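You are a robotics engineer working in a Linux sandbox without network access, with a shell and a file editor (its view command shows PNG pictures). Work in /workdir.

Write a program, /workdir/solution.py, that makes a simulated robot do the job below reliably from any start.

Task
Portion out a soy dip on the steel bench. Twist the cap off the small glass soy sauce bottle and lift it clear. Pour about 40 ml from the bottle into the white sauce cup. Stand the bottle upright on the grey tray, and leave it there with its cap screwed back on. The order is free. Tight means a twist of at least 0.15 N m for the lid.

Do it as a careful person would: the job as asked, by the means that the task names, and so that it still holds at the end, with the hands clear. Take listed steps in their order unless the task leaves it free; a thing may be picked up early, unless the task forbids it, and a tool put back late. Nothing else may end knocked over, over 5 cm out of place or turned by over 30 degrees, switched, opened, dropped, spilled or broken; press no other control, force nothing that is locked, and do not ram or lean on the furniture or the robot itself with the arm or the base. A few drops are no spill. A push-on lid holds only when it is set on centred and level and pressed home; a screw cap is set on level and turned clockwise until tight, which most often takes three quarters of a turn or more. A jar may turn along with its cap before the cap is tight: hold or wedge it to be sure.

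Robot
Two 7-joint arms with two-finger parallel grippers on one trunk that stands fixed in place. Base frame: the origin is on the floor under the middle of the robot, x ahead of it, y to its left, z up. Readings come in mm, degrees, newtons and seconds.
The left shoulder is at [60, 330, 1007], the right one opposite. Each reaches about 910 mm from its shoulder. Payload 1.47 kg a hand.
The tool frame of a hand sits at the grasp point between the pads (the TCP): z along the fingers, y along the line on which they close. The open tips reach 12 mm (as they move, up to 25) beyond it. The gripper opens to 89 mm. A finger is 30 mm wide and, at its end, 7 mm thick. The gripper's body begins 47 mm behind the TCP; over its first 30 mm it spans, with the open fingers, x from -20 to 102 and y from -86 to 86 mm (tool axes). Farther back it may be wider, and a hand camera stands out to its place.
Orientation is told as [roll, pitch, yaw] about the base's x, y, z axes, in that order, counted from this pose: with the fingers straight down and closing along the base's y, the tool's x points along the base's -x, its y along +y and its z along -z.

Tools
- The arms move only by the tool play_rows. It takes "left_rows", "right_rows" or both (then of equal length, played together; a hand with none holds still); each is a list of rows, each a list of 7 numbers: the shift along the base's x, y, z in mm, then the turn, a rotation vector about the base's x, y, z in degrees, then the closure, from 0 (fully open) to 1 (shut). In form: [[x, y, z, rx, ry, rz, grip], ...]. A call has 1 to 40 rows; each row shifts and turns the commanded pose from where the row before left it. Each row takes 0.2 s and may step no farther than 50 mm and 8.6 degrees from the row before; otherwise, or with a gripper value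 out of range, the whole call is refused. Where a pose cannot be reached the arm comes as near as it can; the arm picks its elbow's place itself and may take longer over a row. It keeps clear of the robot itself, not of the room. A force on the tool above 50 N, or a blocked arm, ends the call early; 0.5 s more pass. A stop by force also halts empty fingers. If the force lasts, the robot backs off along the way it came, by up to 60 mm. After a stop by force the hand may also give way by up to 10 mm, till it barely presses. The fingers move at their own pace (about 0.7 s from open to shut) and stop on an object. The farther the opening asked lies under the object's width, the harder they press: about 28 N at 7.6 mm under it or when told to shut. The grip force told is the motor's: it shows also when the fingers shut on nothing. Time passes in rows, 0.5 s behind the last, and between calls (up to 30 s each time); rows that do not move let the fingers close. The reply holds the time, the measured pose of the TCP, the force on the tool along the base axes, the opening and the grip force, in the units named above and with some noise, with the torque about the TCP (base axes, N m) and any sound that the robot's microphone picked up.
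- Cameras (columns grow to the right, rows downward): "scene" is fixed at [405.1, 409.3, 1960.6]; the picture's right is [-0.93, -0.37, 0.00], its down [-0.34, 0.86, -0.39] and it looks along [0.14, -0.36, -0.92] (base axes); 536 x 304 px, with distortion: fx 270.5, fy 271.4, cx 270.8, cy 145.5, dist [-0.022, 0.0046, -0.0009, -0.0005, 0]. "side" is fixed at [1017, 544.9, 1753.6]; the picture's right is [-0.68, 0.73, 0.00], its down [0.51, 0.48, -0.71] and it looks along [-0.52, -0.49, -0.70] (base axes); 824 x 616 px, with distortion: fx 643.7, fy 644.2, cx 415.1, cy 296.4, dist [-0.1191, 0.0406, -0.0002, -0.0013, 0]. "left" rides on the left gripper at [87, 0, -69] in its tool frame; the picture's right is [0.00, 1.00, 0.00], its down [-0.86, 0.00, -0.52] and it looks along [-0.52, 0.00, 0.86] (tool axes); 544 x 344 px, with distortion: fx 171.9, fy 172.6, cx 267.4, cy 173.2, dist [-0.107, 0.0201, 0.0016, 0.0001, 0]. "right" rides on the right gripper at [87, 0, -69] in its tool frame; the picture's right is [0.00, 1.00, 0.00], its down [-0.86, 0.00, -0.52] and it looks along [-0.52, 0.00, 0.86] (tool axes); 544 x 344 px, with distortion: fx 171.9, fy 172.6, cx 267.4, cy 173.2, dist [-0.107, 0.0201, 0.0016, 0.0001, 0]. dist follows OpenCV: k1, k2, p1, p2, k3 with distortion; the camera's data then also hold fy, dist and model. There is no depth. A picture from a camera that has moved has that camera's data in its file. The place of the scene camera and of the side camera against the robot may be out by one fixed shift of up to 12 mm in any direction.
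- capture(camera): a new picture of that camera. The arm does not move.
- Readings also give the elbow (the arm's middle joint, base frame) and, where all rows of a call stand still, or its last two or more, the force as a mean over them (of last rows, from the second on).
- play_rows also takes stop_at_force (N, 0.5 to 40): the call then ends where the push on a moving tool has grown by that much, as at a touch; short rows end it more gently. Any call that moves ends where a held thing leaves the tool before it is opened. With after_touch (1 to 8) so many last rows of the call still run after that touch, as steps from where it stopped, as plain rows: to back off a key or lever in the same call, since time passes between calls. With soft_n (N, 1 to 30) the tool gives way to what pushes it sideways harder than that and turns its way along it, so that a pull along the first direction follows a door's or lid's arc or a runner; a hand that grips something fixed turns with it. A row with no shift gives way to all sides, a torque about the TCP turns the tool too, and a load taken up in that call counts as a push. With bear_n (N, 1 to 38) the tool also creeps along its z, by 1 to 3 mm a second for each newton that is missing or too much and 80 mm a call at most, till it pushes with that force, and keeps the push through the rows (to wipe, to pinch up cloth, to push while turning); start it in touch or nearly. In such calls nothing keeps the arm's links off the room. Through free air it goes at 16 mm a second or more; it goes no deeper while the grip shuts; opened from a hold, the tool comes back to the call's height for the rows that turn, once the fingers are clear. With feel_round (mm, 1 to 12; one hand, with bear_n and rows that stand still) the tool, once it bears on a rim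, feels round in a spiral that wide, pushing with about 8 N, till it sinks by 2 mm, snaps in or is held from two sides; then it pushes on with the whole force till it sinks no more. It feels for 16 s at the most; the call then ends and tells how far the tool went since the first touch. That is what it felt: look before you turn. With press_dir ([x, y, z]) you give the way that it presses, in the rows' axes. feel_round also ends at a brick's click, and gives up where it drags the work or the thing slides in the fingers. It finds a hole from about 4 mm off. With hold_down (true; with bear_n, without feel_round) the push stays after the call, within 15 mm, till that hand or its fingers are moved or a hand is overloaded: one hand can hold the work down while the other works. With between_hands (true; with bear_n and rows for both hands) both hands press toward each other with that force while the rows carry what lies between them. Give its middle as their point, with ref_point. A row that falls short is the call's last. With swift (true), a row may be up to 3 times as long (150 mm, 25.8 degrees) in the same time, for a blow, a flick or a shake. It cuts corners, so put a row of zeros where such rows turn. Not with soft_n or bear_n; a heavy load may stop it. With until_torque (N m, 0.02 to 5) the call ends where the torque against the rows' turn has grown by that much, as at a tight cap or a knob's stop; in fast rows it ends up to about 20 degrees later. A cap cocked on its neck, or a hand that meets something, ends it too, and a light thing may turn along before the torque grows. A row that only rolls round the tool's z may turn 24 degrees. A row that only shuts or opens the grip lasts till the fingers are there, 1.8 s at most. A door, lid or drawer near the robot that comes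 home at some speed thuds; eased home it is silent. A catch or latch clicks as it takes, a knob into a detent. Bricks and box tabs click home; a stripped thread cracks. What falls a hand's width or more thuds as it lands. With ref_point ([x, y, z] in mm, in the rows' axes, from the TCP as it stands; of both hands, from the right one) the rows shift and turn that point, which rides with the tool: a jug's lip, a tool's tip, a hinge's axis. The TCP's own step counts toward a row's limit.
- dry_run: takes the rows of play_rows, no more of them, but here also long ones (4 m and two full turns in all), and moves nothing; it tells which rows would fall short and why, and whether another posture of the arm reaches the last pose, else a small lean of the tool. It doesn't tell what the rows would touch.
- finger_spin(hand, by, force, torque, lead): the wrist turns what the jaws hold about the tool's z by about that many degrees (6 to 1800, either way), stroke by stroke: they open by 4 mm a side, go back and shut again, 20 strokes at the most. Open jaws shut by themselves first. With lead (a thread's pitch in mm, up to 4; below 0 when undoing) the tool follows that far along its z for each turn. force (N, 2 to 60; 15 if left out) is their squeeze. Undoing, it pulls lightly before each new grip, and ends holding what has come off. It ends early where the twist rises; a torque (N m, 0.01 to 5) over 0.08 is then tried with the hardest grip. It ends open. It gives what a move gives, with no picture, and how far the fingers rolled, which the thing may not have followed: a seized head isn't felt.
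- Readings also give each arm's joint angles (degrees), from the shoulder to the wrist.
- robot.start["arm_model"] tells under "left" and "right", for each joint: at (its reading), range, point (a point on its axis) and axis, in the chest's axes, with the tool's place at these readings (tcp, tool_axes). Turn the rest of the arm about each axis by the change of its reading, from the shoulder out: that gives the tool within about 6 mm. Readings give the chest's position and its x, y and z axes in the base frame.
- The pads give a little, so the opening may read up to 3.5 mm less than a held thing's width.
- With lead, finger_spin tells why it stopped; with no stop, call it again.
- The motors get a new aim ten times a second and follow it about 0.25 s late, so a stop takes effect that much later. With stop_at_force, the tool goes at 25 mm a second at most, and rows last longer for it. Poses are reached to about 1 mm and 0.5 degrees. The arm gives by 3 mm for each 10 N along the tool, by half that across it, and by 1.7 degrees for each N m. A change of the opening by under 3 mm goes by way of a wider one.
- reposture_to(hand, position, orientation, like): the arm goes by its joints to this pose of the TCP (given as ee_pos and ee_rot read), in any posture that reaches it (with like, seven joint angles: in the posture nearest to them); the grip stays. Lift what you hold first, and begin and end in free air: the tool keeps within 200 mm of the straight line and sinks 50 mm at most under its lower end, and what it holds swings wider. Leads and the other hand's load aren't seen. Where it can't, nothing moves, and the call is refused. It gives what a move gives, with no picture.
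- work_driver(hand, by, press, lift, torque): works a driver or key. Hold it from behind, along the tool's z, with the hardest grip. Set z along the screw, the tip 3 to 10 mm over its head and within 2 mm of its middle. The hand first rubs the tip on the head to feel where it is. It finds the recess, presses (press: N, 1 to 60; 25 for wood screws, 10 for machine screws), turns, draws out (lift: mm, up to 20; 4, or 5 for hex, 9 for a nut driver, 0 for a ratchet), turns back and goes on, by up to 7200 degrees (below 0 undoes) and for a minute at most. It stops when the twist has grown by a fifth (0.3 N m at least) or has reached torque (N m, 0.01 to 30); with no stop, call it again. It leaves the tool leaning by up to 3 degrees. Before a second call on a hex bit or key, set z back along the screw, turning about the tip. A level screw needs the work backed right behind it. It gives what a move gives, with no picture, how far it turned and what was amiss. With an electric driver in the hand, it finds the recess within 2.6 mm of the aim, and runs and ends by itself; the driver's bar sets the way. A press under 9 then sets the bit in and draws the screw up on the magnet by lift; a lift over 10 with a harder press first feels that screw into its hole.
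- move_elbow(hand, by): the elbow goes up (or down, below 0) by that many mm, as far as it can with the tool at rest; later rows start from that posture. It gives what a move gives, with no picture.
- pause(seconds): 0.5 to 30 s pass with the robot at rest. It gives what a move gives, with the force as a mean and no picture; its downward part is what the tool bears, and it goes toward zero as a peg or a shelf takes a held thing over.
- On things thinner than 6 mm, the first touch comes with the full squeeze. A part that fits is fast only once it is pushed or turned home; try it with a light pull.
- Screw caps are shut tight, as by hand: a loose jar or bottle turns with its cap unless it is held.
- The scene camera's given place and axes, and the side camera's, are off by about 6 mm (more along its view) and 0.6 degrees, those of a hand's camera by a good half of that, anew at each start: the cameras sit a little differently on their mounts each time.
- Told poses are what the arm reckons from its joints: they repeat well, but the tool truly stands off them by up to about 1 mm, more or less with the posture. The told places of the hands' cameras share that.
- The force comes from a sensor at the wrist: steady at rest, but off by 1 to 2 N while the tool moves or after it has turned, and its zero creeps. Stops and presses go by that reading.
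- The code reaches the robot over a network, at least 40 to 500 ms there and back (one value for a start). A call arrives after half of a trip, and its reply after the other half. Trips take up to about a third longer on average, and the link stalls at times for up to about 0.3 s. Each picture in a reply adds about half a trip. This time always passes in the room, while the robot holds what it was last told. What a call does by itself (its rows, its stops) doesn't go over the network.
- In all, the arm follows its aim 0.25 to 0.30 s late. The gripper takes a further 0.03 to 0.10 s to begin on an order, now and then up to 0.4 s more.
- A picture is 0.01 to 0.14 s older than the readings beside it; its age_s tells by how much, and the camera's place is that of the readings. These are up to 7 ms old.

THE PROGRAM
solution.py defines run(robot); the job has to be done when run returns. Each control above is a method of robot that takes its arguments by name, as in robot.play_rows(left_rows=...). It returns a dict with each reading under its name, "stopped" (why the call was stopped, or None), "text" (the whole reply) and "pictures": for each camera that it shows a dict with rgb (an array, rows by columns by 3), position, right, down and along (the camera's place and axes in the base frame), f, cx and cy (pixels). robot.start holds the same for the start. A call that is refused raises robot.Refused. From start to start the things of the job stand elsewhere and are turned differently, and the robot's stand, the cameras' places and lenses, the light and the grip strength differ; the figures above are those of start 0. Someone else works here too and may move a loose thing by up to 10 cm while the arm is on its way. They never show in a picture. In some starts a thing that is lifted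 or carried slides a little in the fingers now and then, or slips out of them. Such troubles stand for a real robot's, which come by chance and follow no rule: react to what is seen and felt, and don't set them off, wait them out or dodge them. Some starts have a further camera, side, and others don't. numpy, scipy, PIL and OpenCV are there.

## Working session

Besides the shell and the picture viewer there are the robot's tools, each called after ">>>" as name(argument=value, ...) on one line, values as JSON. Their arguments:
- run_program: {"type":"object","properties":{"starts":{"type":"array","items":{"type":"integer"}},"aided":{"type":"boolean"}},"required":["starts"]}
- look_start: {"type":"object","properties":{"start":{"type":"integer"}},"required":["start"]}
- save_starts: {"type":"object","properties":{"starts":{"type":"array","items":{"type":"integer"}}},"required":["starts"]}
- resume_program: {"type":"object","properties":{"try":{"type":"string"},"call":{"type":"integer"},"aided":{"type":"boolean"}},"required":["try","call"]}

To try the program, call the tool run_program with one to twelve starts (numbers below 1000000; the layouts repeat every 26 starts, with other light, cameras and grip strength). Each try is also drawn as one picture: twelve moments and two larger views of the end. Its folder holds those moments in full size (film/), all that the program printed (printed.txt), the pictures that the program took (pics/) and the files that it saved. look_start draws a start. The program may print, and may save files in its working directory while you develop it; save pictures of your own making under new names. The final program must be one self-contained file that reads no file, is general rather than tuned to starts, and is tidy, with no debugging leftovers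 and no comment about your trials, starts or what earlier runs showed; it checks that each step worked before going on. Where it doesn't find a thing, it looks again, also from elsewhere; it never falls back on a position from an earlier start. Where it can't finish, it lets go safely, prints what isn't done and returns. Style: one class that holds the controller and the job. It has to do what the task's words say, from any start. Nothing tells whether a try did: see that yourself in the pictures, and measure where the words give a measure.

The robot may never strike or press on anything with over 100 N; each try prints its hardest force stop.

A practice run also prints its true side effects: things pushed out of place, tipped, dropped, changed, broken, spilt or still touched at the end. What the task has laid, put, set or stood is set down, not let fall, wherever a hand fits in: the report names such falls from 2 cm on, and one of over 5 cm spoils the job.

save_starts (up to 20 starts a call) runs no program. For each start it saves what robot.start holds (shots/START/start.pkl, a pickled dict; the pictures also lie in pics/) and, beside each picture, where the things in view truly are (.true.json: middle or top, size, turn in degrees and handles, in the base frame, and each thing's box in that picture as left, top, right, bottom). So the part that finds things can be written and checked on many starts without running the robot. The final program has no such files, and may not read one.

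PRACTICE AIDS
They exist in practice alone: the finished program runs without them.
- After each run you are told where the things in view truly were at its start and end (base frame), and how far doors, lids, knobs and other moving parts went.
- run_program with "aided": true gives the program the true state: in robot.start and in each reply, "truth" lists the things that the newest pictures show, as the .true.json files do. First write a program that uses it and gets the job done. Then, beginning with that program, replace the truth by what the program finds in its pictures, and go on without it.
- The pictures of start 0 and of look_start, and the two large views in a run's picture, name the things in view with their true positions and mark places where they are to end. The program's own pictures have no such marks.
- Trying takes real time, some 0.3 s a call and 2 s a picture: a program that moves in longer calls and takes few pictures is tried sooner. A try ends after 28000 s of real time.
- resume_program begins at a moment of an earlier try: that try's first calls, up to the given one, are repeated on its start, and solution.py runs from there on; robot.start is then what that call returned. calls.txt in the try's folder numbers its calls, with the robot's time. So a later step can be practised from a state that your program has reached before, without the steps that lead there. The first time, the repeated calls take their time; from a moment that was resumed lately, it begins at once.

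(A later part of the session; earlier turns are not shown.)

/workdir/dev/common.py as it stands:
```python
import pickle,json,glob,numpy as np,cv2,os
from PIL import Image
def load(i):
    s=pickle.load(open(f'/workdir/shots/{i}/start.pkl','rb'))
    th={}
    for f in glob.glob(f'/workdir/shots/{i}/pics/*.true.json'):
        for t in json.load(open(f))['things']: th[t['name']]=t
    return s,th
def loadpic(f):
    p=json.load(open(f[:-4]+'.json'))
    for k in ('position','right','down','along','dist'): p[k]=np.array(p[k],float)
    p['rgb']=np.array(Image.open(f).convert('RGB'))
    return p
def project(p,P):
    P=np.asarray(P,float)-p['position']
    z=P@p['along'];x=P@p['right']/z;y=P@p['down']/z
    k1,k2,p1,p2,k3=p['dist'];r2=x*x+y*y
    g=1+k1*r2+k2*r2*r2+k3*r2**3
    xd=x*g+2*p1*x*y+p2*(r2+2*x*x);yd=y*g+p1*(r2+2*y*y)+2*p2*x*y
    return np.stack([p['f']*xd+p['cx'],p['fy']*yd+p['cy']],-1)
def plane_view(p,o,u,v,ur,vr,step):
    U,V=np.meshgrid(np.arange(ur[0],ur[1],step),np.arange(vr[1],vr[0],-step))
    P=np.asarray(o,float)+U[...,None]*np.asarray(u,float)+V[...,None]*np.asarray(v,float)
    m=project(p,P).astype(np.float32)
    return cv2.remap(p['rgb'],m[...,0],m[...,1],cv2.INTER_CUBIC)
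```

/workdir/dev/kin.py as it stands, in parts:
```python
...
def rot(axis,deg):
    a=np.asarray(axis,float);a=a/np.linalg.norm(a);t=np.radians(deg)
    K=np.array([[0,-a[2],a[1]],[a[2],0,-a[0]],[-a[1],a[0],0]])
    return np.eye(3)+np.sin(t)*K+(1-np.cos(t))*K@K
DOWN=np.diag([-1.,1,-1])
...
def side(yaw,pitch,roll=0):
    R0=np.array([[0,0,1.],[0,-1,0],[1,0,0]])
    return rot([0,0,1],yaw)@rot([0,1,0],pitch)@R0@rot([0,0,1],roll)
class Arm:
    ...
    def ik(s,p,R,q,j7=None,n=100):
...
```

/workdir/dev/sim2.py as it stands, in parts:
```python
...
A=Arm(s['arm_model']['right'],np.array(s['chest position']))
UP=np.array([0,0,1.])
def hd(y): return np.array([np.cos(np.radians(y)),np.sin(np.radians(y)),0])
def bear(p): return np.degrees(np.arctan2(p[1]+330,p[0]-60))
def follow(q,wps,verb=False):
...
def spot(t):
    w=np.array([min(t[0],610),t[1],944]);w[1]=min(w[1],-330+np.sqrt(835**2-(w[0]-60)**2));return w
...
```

```bash
cd /workdir
cat > dev/sim4.py <<'E'
from sim2 import *
import re
def top(y): return rot([0,0,1],y)@DOWN
S=np.array([470,-200,1290.])
def pick(b,y):
    a=hd(y);B=b+84*UP
    H=B-170*a+140*UP
    return [((S+H)/2+20*UP,side((y+165)/2,75)),(H,side(y,12)),(B-115*a+25*UP,side(y,10)),(B-60*a,side(y,10)),(B,side(y,10)),(B+70*UP,side(y,10))]
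def pour(c,y,t,spin=25):
    a=hd(y);l=np.cross(UP,a);ax=rot(a,t)@UP
    R=rot(ax,-spin*min(1,t/60))@rot(a,t)@side(y,5)
    T=np.radians(t)
    m=c+l*np.interp(t,[0,75],[30,10])+UP*max(80,np.interp(t,[35,65],[70,25])+183*np.cos(T)+23*np.sin(T))
    return m-105*ax,R
q0,e=A.ik(S,top(-15),[18,7,0,55,0,118,-147]);print(q0,e)
rng=np.random.default_rng(0)
for i in range(36):
    b=np.array([rng.uniform(540,860),rng.uniform(-300,170),940]);c=np.array([rng.uniform(560,850),rng.uniform(-540,80),940]);w=spot([rng.uniform(575,680),rng.uniform(240,480)])
    d=np.hypot(b[0]-60,b[1]+330);dy=min(rng.choice([20,35,50]),np.interp(d,[760,900],[50,20]))
    yw=bear(w)+20;W=[(w+150*UP,side(yw,10)),(w+78*UP,side(yw,5)),(w+150*UP,side(yw,5))]
    q,m=follow(q0,pick(b,bear(b)+dy));q2,m2=follow(q,W)
    P=[pour(c,bear(c)+o,t) for t,o in((0,40),(35,60),(50,60),(65,60),(80,60),(100,60))]
    q3,m3=follow(q2,P);q4,m4=follow(q3,P[::-1]+W[::-1][:2]+[(w+78*UP-90*hd(yw),side(yw,5))])
    print(b[:2],'%.0f %.0f'%(d,dy),m,'|',m2,q2,c[:2],m3,'|',m4[:12])
E
cd dev && python3 sim4.py
```

```text
[  18.   12.   -0.   45.    0.  124. -147.] 0.14880995738026198
[ 744. -173.] 702 35 w175 e 0 l32 dq16 y-433 s0.04 | w161 e 0 l36 dq11 y-312 s0.18 [  39.   43.   13.   65.  113.   21. -126.] [ 572. -530.] w205 e 0 l29 dq 8 y-556 s0.20 | w161 e 0 l27
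[773. -44.] 768 35 w-171 e879 l 0 dq14 y-310 s0.00 | w-176 e991 l 0 dq 3 y-146 s0.15 [ 62. 108.  38.  -3.  27. 141. -17.] [831. -34.] w-158 e847 l 0 dq 3 y-184 s0.15 | w-203 e1000 
[551.  43.] 616 35 w180 e 0 l33 dq 8 y-350 s0.13 | w160 e 0 l37 dq11 y-294 s0.19 [  41.   43.    9.   65.  115.   22. -125.] [611.  -5.] w204 e 0 l43 dq 8 y-315 s0.22 | w160 e 0 l28
[ 549. -242.] 497 35 w180 e 0 l26 dq 6 y-483 s0.15 | w160 e 0 l37 dq11 y-357 s0.19 [  41.   43.   10.   65.  115.   22. -125.] [ 754. -139.] w199 e 0 l44 dq 7 y-320 s0.21 | w160 e 0 l28
[859. 161.] 938 20 w-136 e954 l 0 dq18 y-287 s0.02 | w-157 e979 l 0 dq 2 y-127 s0.16 [ 60. 107.  41.  -3.  24. 142. -23.] [ 759. -137.] w-176 e842 l 0 dq 4 y-174 s0.14 | w-204 e991 l
[771. -53.] 763 20 w-203 e983 l 0 dq25 y-303 s0.00 | w-198 e1005 l 0 dq 2 y-182 s0.15 [ 55. 113.  30.  -3.  34. 141.  -4.] [ 650. -239.] w-226 e953 l 0 dq 5 y-164 s0.12 | w-210 e1005 
[654. -31.] 665 20 w188 e 0 l30 dq12 y-365 s0.12 | w160 e 0 l37 dq11 y-287 s0.19 [  41.   43.    9.   65.  115.   22. -125.] [ 653. -172.] w205 e 0 l39 dq 7 y-346 s0.22 | w160 e 0 l28
[613.  -7.] 640 50 w173 e 1 l26 dq20 y-395 s0.00 | w163 e 0 l33 dq12 y-303 s0.17 [  35.   44.   20.   64.  111.   18. -128.] [584. -24.] w205 e 0 l39 dq 8 y-319 s0.20 | w164 e 0 l24
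[ 820. -272.] 763 49 w159 e33 l29 dq10 y-558 s0.02 | w171 e 0 l21 dq16 y-402 s0.12 [  22.   52.   50.   62.   96.    6. -134.] [ 657. -447.] w205 e 0 l15 dq10 y-519 s0.11 | w174 e 0 l 0
[ 557. -110.] 543 20 w189 e 0 l23 dq 9 y-382 s0.15 | w162 e 0 l35 dq12 y-335 s0.18 [  38.   43.   16.   64.  112.   20. -127.] [ 618. -484.] w205 e 0 l31 dq 7 y-537 s0.20 | w162 e 0 l26
[ 755. -206.] 706 50 w-192 e799 l 0 dq12 y-430 s0.00 | w-192 e1002 l 0 dq 5 y-183 s0.15 [ 60. 110.  35.  -3.  29. 141. -13.] [ 833. -314.] w-200 e856 l 0 dq 5 y-269 s0.14 | w-209 e1006 
[681. 149.] 784 45 w-159 e799 l 0 dq17 y-288 s0.02 | w-173 e989 l 0 dq 2 y-101 s0.15 [ 59. 108.  38.  -3.  27. 141. -18.] [ 705. -276.] w-202 e870 l 0 dq 6 y-194 s0.13 | w-203 e1003 
[844. -84.] 821 20 w-126 e939 l 0 dq19 y-303 s0.00 | w-150 e974 l 0 dq 2 y-166 s0.16 [ 61. 106.  42.  -3.  23. 142. -25.] [ 780. -232.] w-186 e834 l 0 dq 5 y-205 s0.15 | w-204 e985 l
[775.  34.] 802 35 w165 e32 l30 dq13 y-344 s0.03 | w169 e 0 l25 dq15 y-287 s0.13 [  25.   49.   41.   62.  101.   10. -132.] [ 830. -469.] w191 e 0 l29 dq 8 y-547 s0.14 | w170 e 0 l12
[ 850. -293.] 791 35 w-148 e863 l 0 dq15 y-417 s0.00 | w-166 e984 l 0 dq 5 y-212 s0.15 [ 59. 107.  40.  -3.  26. 143. -20.] [810.  68.] w-138 e836 l 0 dq 5 y-203 s0.15 | w-204 e991 l
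[825.  87.] 871 26 w-135 e912 l 0 dq15 y-289 s0.00 | w-158 e979 l 0 dq 2 y-129 s0.16 [ 60. 107.  40.  -3.  24. 142. -22.] [ 699. -396.] w-203 e851 l 0 dq 7 y-255 s0.10 | w-204 e990 l
[625. -47.] 632 20 w189 e 0 l28 dq11 y-375 s0.13 | w160 e 0 l36 dq11 y-301 s0.18 [  43.   43.   12.   65.  114.   21. -126.] [688.  37.] w198 e 0 l46 dq 7 y-293 s0.21 | w161 e 0 l27
[549.  38.] 612 35 w180 e 0 l33 dq 8 y-351 s0.13 | w160 e 0 l37 dq11 y-295 s0.19 [  41.   43.    9.   65.  115.   22. -125.] [565. -70.] w206 e 0 l40 dq 8 y-336 s0.22 | w160 e 0 l28
[561.  95.] 657 20 w189 e 0 l28 dq12 y-371 s0.13 | w160 e 0 l36 dq11 y-271 s0.19 [  40.   43.   11.   65.  114.   22. -125.] [ 579. -327.] w205 e 0 l32 dq 8 y-447 s0.21 | w161 e 0 l28
[ 623. -186.] 581 35 w181 e 0 l32 dq 7 y-452 s0.14 | w161 e 0 l36 dq11 y-331 s0.19 [  42.   41.   10.   67.  116.   22. -127.] [ 818. -400.] w196 e 0 l40 dq 7 y-499 s0.22 | w161 e 0 l28
[728. -40.] 728 35 w-187 e892 l 0 dq17 y-304 s0.00 | w-180 e994 l 0 dq 3 y-140 s0.15 [ 59. 109.  37.  -3.  28. 141. -16.] [ 795. -193.] w-201 e858 l 0 dq 4 y-204 s0.14 | w-205 e1005 
[740. 151.] 833 34 w-165 e878 l 0 dq16 y-288 s0.01 | w-178 e992 l 0 dq 2 y-112 s0.15 [ 59. 108.  37.  -3.  27. 141. -17.] [ 667. -197.] w-213 e889 l 0 dq 6 y-155 s0.12 | w-205 e1008 
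[ 587. -109.] 571 50 w176 e 0 l32 dq 7 y-475 s0.13 | w161 e 0 l36 dq11 y-322 s0.18 [  39.   43.   13.   65.  113.   21. -126.] [ 824. -513.] w194 e 0 l38 dq 7 y-576 s0.20 | w162 e 0 l27
[ 543. -128.] 524 50 w178 e 0 l32 dq 6 y-494 s0.14 | w161 e 0 l36 dq11 y-332 s0.18 [  40.   43.   13.   65.  113.   21. -126.] [ 583. -135.] w206 e 0 l37 dq 8 y-336 s0.21 | w162 e 0 l27
[ 842. -240.] 787 20 w-149 e948 l 0 dq19 y-358 s0.00 | w-170 e986 l 0 dq 3 y-212 s0.15 [ 59. 108.  39.  -3.  26. 141. -19.] [ 811. -503.] w-202 e827 l 0 dq 6 y-415 s0.12 | w-204 e986 l
[852.  65.] 885 23 w-132 e930 l 0 dq15 y-290 s0.00 | w-158 e979 l 0 dq 2 y-138 s0.16 [ 60. 107.  40.  -3.  24. 142. -22.] [ 650. -373.] w-208 e958 l 0 dq17 y-214 s0.08 | w-204 e990 l
[ 703. -138.] 671 20 w187 e 0 l30 dq12 y-363 s0.13 | w160 e 0 l37 dq11 y-299 s0.19 [  43.   43.    9.   65.  115.   22. -125.] [ 849. -344.] w193 e 0 l42 dq 7 y-462 s0.21 | w160 e 0 l28
[754. 150.] 844 32 w-130 e871 l 0 dq16 y-288 s0.01 | w-149 e974 l 0 dq 2 y-105 s0.16 [ 61. 106.  42.  -3.  23. 142. -25.] [828. -76.] w-136 e824 l 0 dq 3 y-182 s0.15 | w-200 e982 l
[585.  15.] 628 35 w180 e 0 l33 dq 8 y-347 s0.12 | w160 e 0 l37 dq11 y-294 s0.19 [  41.   43.    9.   65.  115.   22. -125.] [ 767. -436.] w200 e 0 l38 dq 7 y-520 s0.21 | w160 e 0 l28
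[ 725. -209.] 676 35 w176 e 0 l32 dq10 y-453 s0.10 | w161 e 0 l36 dq11 y-318 s0.18 [  42.   43.   13.   65.  114.   21. -126.] [ 713. -215.] w203 e 0 l39 dq 7 y-373 s0.21 | w161 e 0 l27
[ 723. -297.] 664 50 w171 e 1 l26 dq19 y-577 s0.00 | w162 e 0 l34 dq12 y-424 s0.18 [  37.   44.   16.   64.  112.   19. -127.] [784.  67.] w187 e 0 l49 dq 8 y-272 s0.20 | w162 e 0 l26
[ 755. -208.] 706 20 w184 e 0 l32 dq12 y-388 s0.11 | w163 e 0 l33 dq10 y-301 s0.20 [  39.   35.    7.   76.  122.   25. -131.] [ 728. -167.] w202 e 0 l41 dq 7 y-339 s0.24 | w164 e 0 l28
[700.  50.] 744 20 w184 e 0 l32 dq15 y-334 s0.04 | w160 e 0 l36 dq11 y-250 s0.18 [  43.   43.   11.   65.  114.   21. -126.] [ 611. -299.] w205 e 0 l34 dq 8 y-431 s0.21 | w161 e 0 l28
[666. 111.] 750 20 w184 e 0 l33 dq15 y-331 s0.04 | w160 e 0 l37 dq11 y-235 s0.19 [  41.   43.   10.   65.  114.   22. -125.] [697.  26.] w198 e 0 l47 dq 7 y-294 s0.22 | w160 e 0 l28
[ 581. -265.] 525 20 w191 e 0 l20 dq11 y-422 s0.15 | w161 e 0 l32 dq11 y-355 s0.18 [  40.   43.   12.   65.  114.   21. -126.] [580.  -1.] w205 e 0 l41 dq 8 y-320 s0.22 | w161 e 0 l27
[ 756. -151.] 718 20 w184 e 0 l32 dq12 y-364 s0.09 | w160 e 0 l37 dq11 y-290 s0.19 [  41.   43.    9.   65.  115.   22. -125.] [ 766. -255.] w200 e 0 l41 dq 7 y-399 s0.21 | w160 e 0 l28
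```

```bash
cd /workdir/dev && python3 - <<'E'
s=open('sim4.py').read()
s=s.replace("S=np.array([470,-200,1290.])","S=np.array([520,-180,1240.])").replace("((S+H)/2+20*UP,side((y+165)/2,75)),","").replace("q0,e=A.ik(S,top(-15),[18,7,0,55,0,118,-147])","q0,e=A.ik(S,side(45,50),[15,-10,-8,90,20,70,-25])")
open('sim4.py','w').write(s)
E
python3 sim4.py
```

```text
[ 18. -21.  -7. 108.  22.  60. -40.] 0.00174814847561645
[ 744. -173.] 702 35 w170 e 0 l47 dq11 y-427 s0.33 | w149 e 0 l40 dq 8 y-284 s0.24 [  59.   44.  -22.   67.  126.   33. -116.] [ 572. -530.] w201 e 0 l27 dq 9 y-556 s0.25 | w148 e 0 l26
[773. -44.] 768 35 w165 e 0 l51 dq12 y-356 s0.36 | w153 e 0 l44 dq 9 y-244 s0.22 [  56.   43.  -10.   66.  122.   29. -120.] [831. -34.] w189 e 0 l53 dq 7 y-262 s0.24 | w154 e 0 l34
[551.  43.] 616 35 w178 e 0 l40 dq 9 y-405 s0.36 | w148 e 0 l40 dq 8 y-281 s0.24 [  60.   44.  -23.   68.  126.   33. -116.] [611.  -5.] w204 e 0 l47 dq 7 y-320 s0.28 | w148 e 0 l38
[ 549. -242.] 497 35 w172 e 0 l22 dq11 y-616 s0.08 | w131 e240 l 0 dq15 y-593 s0.07 [175. -68. -98.  78.  34. -14. -99.] [ 754. -139.] w184 e 0 l 5 dq 7 y-510 s0.23 | w116 e181 l 
[859. 161.] 938 20 w117 e72 l28 dq24 y-350 s0.03 | w103 e 0 l39 dq15 y-236 s0.13 [ 10.  67.  76.  74.  22. -11. -84.] [ 759. -137.] w168 e 0 l49 dq 7 y-513 s0.26 | w108 e 0 l37
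[771. -53.] 763 20 w174 e 0 l40 dq19 y-362 s0.24 | w152 e 0 l43 dq 9 y-232 s0.23 [  55.   43.  -14.   67.  123.   30. -119.] [ 650. -239.] w205 e 0 l41 dq 7 y-392 s0.26 | w152 e 0 l36
[654. -31.] 665 20 w182 e 0 l31 dq22 y-438 s0.18 | w147 e 0 l38 dq 8 y-261 s0.25 [  62.   44.  -27.   68.  128.   34. -115.] [ 653. -172.] w205 e 0 l44 dq 7 y-357 s0.28 | w147 e 0 l37
[613.  -7.] 640 50 w171 e 0 l47 dq 9 y-395 s0.34 | w151 e 0 l41 dq 9 y-267 s0.23 [  57.   43.  -17.   67.  124.   31. -118.] [584. -24.] w205 e 0 l44 dq 8 y-342 s0.27 | w151 e 0 l37
[ 820. -272.] 763 49 w157 e 0 l58 dq 7 y-558 s0.32 | w152 e 0 l43 dq 9 y-402 s0.23 [  54.   43.  -12.   67.  122.   29. -119.] [ 657. -447.] w205 e 0 l36 dq 7 y-519 s0.25 | w152 e 0 l36
[ 557. -110.] 543 20 w144 e 0 l16 dq14 y-617 s0.13 | w116 e227 l 0 dq 6 y-540 s0.18 [ 175.  -67. -100.   79.   26.  -14.  -91.] [ 618. -484.] w175 e 0 l 5 dq 7 y-610 s0.26 | w108 e179 l 
[ 755. -206.] 706 50 w165 e 0 l52 dq 9 y-523 s0.31 | w151 e 0 l42 dq 9 y-356 s0.23 [  58.   43.  -16.   67.  124.   31. -118.] [ 833. -314.] w196 e 0 l48 dq 7 y-440 s0.26 | w152 e 0 l36
[681. 149.] 784 45 w158 e 0 l56 dq 9 y-353 s0.31 | w155 e 0 l42 dq 9 y-207 s0.21 [  50.   42.   -6.   66.  120.   27. -121.] [ 705. -276.] w204 e 0 l41 dq 7 y-414 s0.24 | w155 e 0 l33
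[844. -84.] 821 20 w166 e 0 l44 dq15 y-353 s0.25 | w154 e 0 l43 dq 9 y-233 s0.22 [  51.   42.   -8.   66.  121.   28. -121.] [ 780. -232.] w200 e 0 l46 dq 7 y-383 s0.24 | w155 e 0 l34
[775.  34.] 802 35 w160 e 0 l53 dq11 y-353 s0.32 | w154 e 0 l43 dq 9 y-226 s0.22 [  51.   42.   -7.   66.  121.   28. -121.] [ 830. -469.] w195 e 0 l44 dq 7 y-546 s0.24 | w155 e 0 l34
[ 850. -293.] 791 35 w159 e 0 l54 dq 8 y-487 s0.35 | w155 e 0 l41 dq 8 y-364 s0.24 [  54.   39.  -14.   73.  125.   31. -122.] [810.  68.] w185 e 0 l51 dq 8 y-234 s0.17 | w155 e 0 l34
[825.  87.] 871 26 w148 e 0 l49 dq11 y-352 s0.18 | w156 e 0 l41 dq10 y-199 s0.20 [  48.   42.   -2.   66.  119.   26. -122.] [ 699. -396.] w204 e 0 l38 dq 7 y-491 s0.23 | w156 e 0 l32
[625. -47.] 632 20 w185 e 0 l25 dq21 y-478 s0.13 | w144 e 0 l36 dq 8 y-287 s0.26 [  68.   46.  -33.   68.  130.   36. -113.] [688.  37.] w200 e 0 l45 dq 7 y-243 s0.30 | w145 e 0 l36
[549.  38.] 612 35 w179 e 0 l40 dq 9 y-409 s0.36 | w148 e 0 l39 dq 8 y-284 s0.25 [  61.   44.  -24.   68.  126.   33. -116.] [565. -70.] w205 e 0 l41 dq 8 y-384 s0.28 | w148 e 0 l38
[561.  95.] 657 20 w185 e 0 l30 dq19 y-429 s0.21 | w149 e 0 l40 dq 8 y-252 s0.24 [  59.   43.  -20.   67.  125.   32. -117.] [ 579. -327.] w202 e 0 l31 dq 9 y-447 s0.27 | w149 e 0 l31
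[ 623. -186.] 581 35 w183 e 0 l34 dq16 y-465 s0.08 | w132 e 0 l26 dq 6 y-302 s0.18 [  81.   54.  -58.   73.  141.   46. -104.] [ 818. -400.] w193 e 0 l34 dq 7 y-499 s0.32 | w133 e 0 l27
[728. -40.] 728 35 w169 e 0 l48 dq12 y-361 s0.38 | w152 e 0 l42 dq 9 y-248 s0.23 [  56.   43.  -15.   67.  123.   30. -119.] [ 795. -193.] w198 e 0 l49 dq 7 y-355 s0.26 | w152 e 0 l36
[740. 151.] 833 34 w155 e 0 l55 dq 9 y-352 s0.26 | w156 e 0 l41 dq10 y-194 s0.21 [  49.   42.   -3.   66.  119.   26. -122.] [ 667. -197.] w205 e 0 l41 dq 7 y-363 s0.24 | w156 e 0 l32
[ 587. -109.] 571 50 w175 e 0 l43 dq10 y-475 s0.26 | w147 e 0 l38 dq 8 y-310 s0.25 [  62.   44.  -27.   68.  128.   34. -115.] [ 824. -513.] w194 e 0 l44 dq 7 y-576 s0.28 | w147 e 0 l38
[ 543. -128.] 524 50 w178 e 0 l42 dq 9 y-495 s0.20 | w144 e 0 l36 dq 8 y-360 s0.26 [  67.   46.  -34.   68.  130.   37. -113.] [ 583. -135.] w204 e 0 l39 dq 8 y-416 s0.29 | w143 e 0 l35
[ 842. -240.] 787 20 w168 e 0 l42 dq14 y-382 s0.23 | w152 e 0 l42 dq 9 y-288 s0.23 [  55.   43.  -15.   67.  123.   30. -118.] [ 811. -503.] w196 e 0 l44 dq 7 y-568 s0.26 | w152 e 0 l36
[852.  65.] 885 23 w142 e 0 l40 dq14 y-351 s0.12 | w156 e 0 l41 dq10 y-200 s0.16 [  47.   42.   -1.   66.  119.   26. -122.] [ 650. -373.] w205 e 0 l36 dq 7 y-475 s0.23 | w157 e 0 l32
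[ 703. -138.] 671 20 w178 e 0 l29 dq23 y-454 s0.14 | w143 e 0 l36 dq 7 y-258 s0.26 [  68.   46.  -35.   69.  131.   37. -112.] [ 849. -344.] w193 e 0 l43 dq 7 y-462 s0.29 | w144 e 0 l36
[754. 150.] 844 32 w154 e 0 l54 dq 9 y-352 s0.24 | w156 e 0 l41 dq10 y-192 s0.21 [  48.   42.   -3.   66.  119.   26. -122.] [828. -76.] w191 e 0 l51 dq 7 y-282 s0.23 | w156 e 0 l32
[585.  15.] 628 35 w177 e 0 l41 dq10 y-399 s0.36 | w148 e 0 l39 dq 8 y-277 s0.24 [  60.   44.  -23.   68.  126.   33. -116.] [ 767. -436.] w201 e 0 l44 dq 7 y-520 s0.27 | w148 e 0 l38
[ 725. -209.] 676 35 w171 e 0 l46 dq11 y-447 s0.30 | w147 e 0 l38 dq 8 y-311 s0.25 [  65.   45.  -27.   68.  128.   35. -115.] [ 713. -215.] w204 e 0 l45 dq 7 y-373 s0.28 | w147 e 0 l37
[ 723. -297.] 664 50 w168 e 0 l50 dq10 y-578 s0.25 | w148 e 0 l39 dq 8 y-423 s0.25 [  61.   44.  -25.   68.  127.   34. -115.] [784.  67.] w189 e 0 l49 dq 7 y-220 s0.24 | w148 e 0 l38
[ 755. -208.] 706 20 w173 e 0 l35 dq21 y-422 s0.17 | w149 e 0 l35 dq 7 y-263 s0.28 [  67.   39.  -34.   79.  132.   38. -118.] [ 728. -167.] w203 e 0 l43 dq 7 y-338 s0.32 | w149 e 0 l35
[700.  50.] 744 20 w178 e 0 l37 dq18 y-366 s0.24 | w153 e 0 l43 dq 9 y-222 s0.22 [  56.   43.  -12.   67.  122.   29. -119.] [ 611. -299.] w204 e 0 l36 dq 8 y-431 s0.26 | w152 e 0 l36
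[666. 111.] 750 20 w178 e 0 l37 dq17 y-364 s0.24 | w153 e 0 l43 dq 9 y-210 s0.22 [  53.   43.  -12.   67.  122.   29. -119.] [697.  26.] w199 e 0 l51 dq 7 y-270 s0.26 | w153 e 0 l35
[ 581. -265.] 525 20 w128 e 0 l11 dq 9 y-618 s0.21 | w103 e214 l 0 dq 5 y-581 s0.22 [ 175.  -67. -101.   80.   20.  -14.  -83.] [580.  -1.] w164 e 0 l 6 dq 8 y-528 s0.30 | w102 e178 l 
[ 756. -151.] 718 20 w175 e 0 l36 dq19 y-394 s0.20 | w148 e 0 l39 dq 8 y-247 s0.25 [  61.   44.  -25.   68.  127.   34. -116.] [ 766. -255.] w201 e 0 l46 dq 7 y-398 s0.28 | w148 e 0 l38
```

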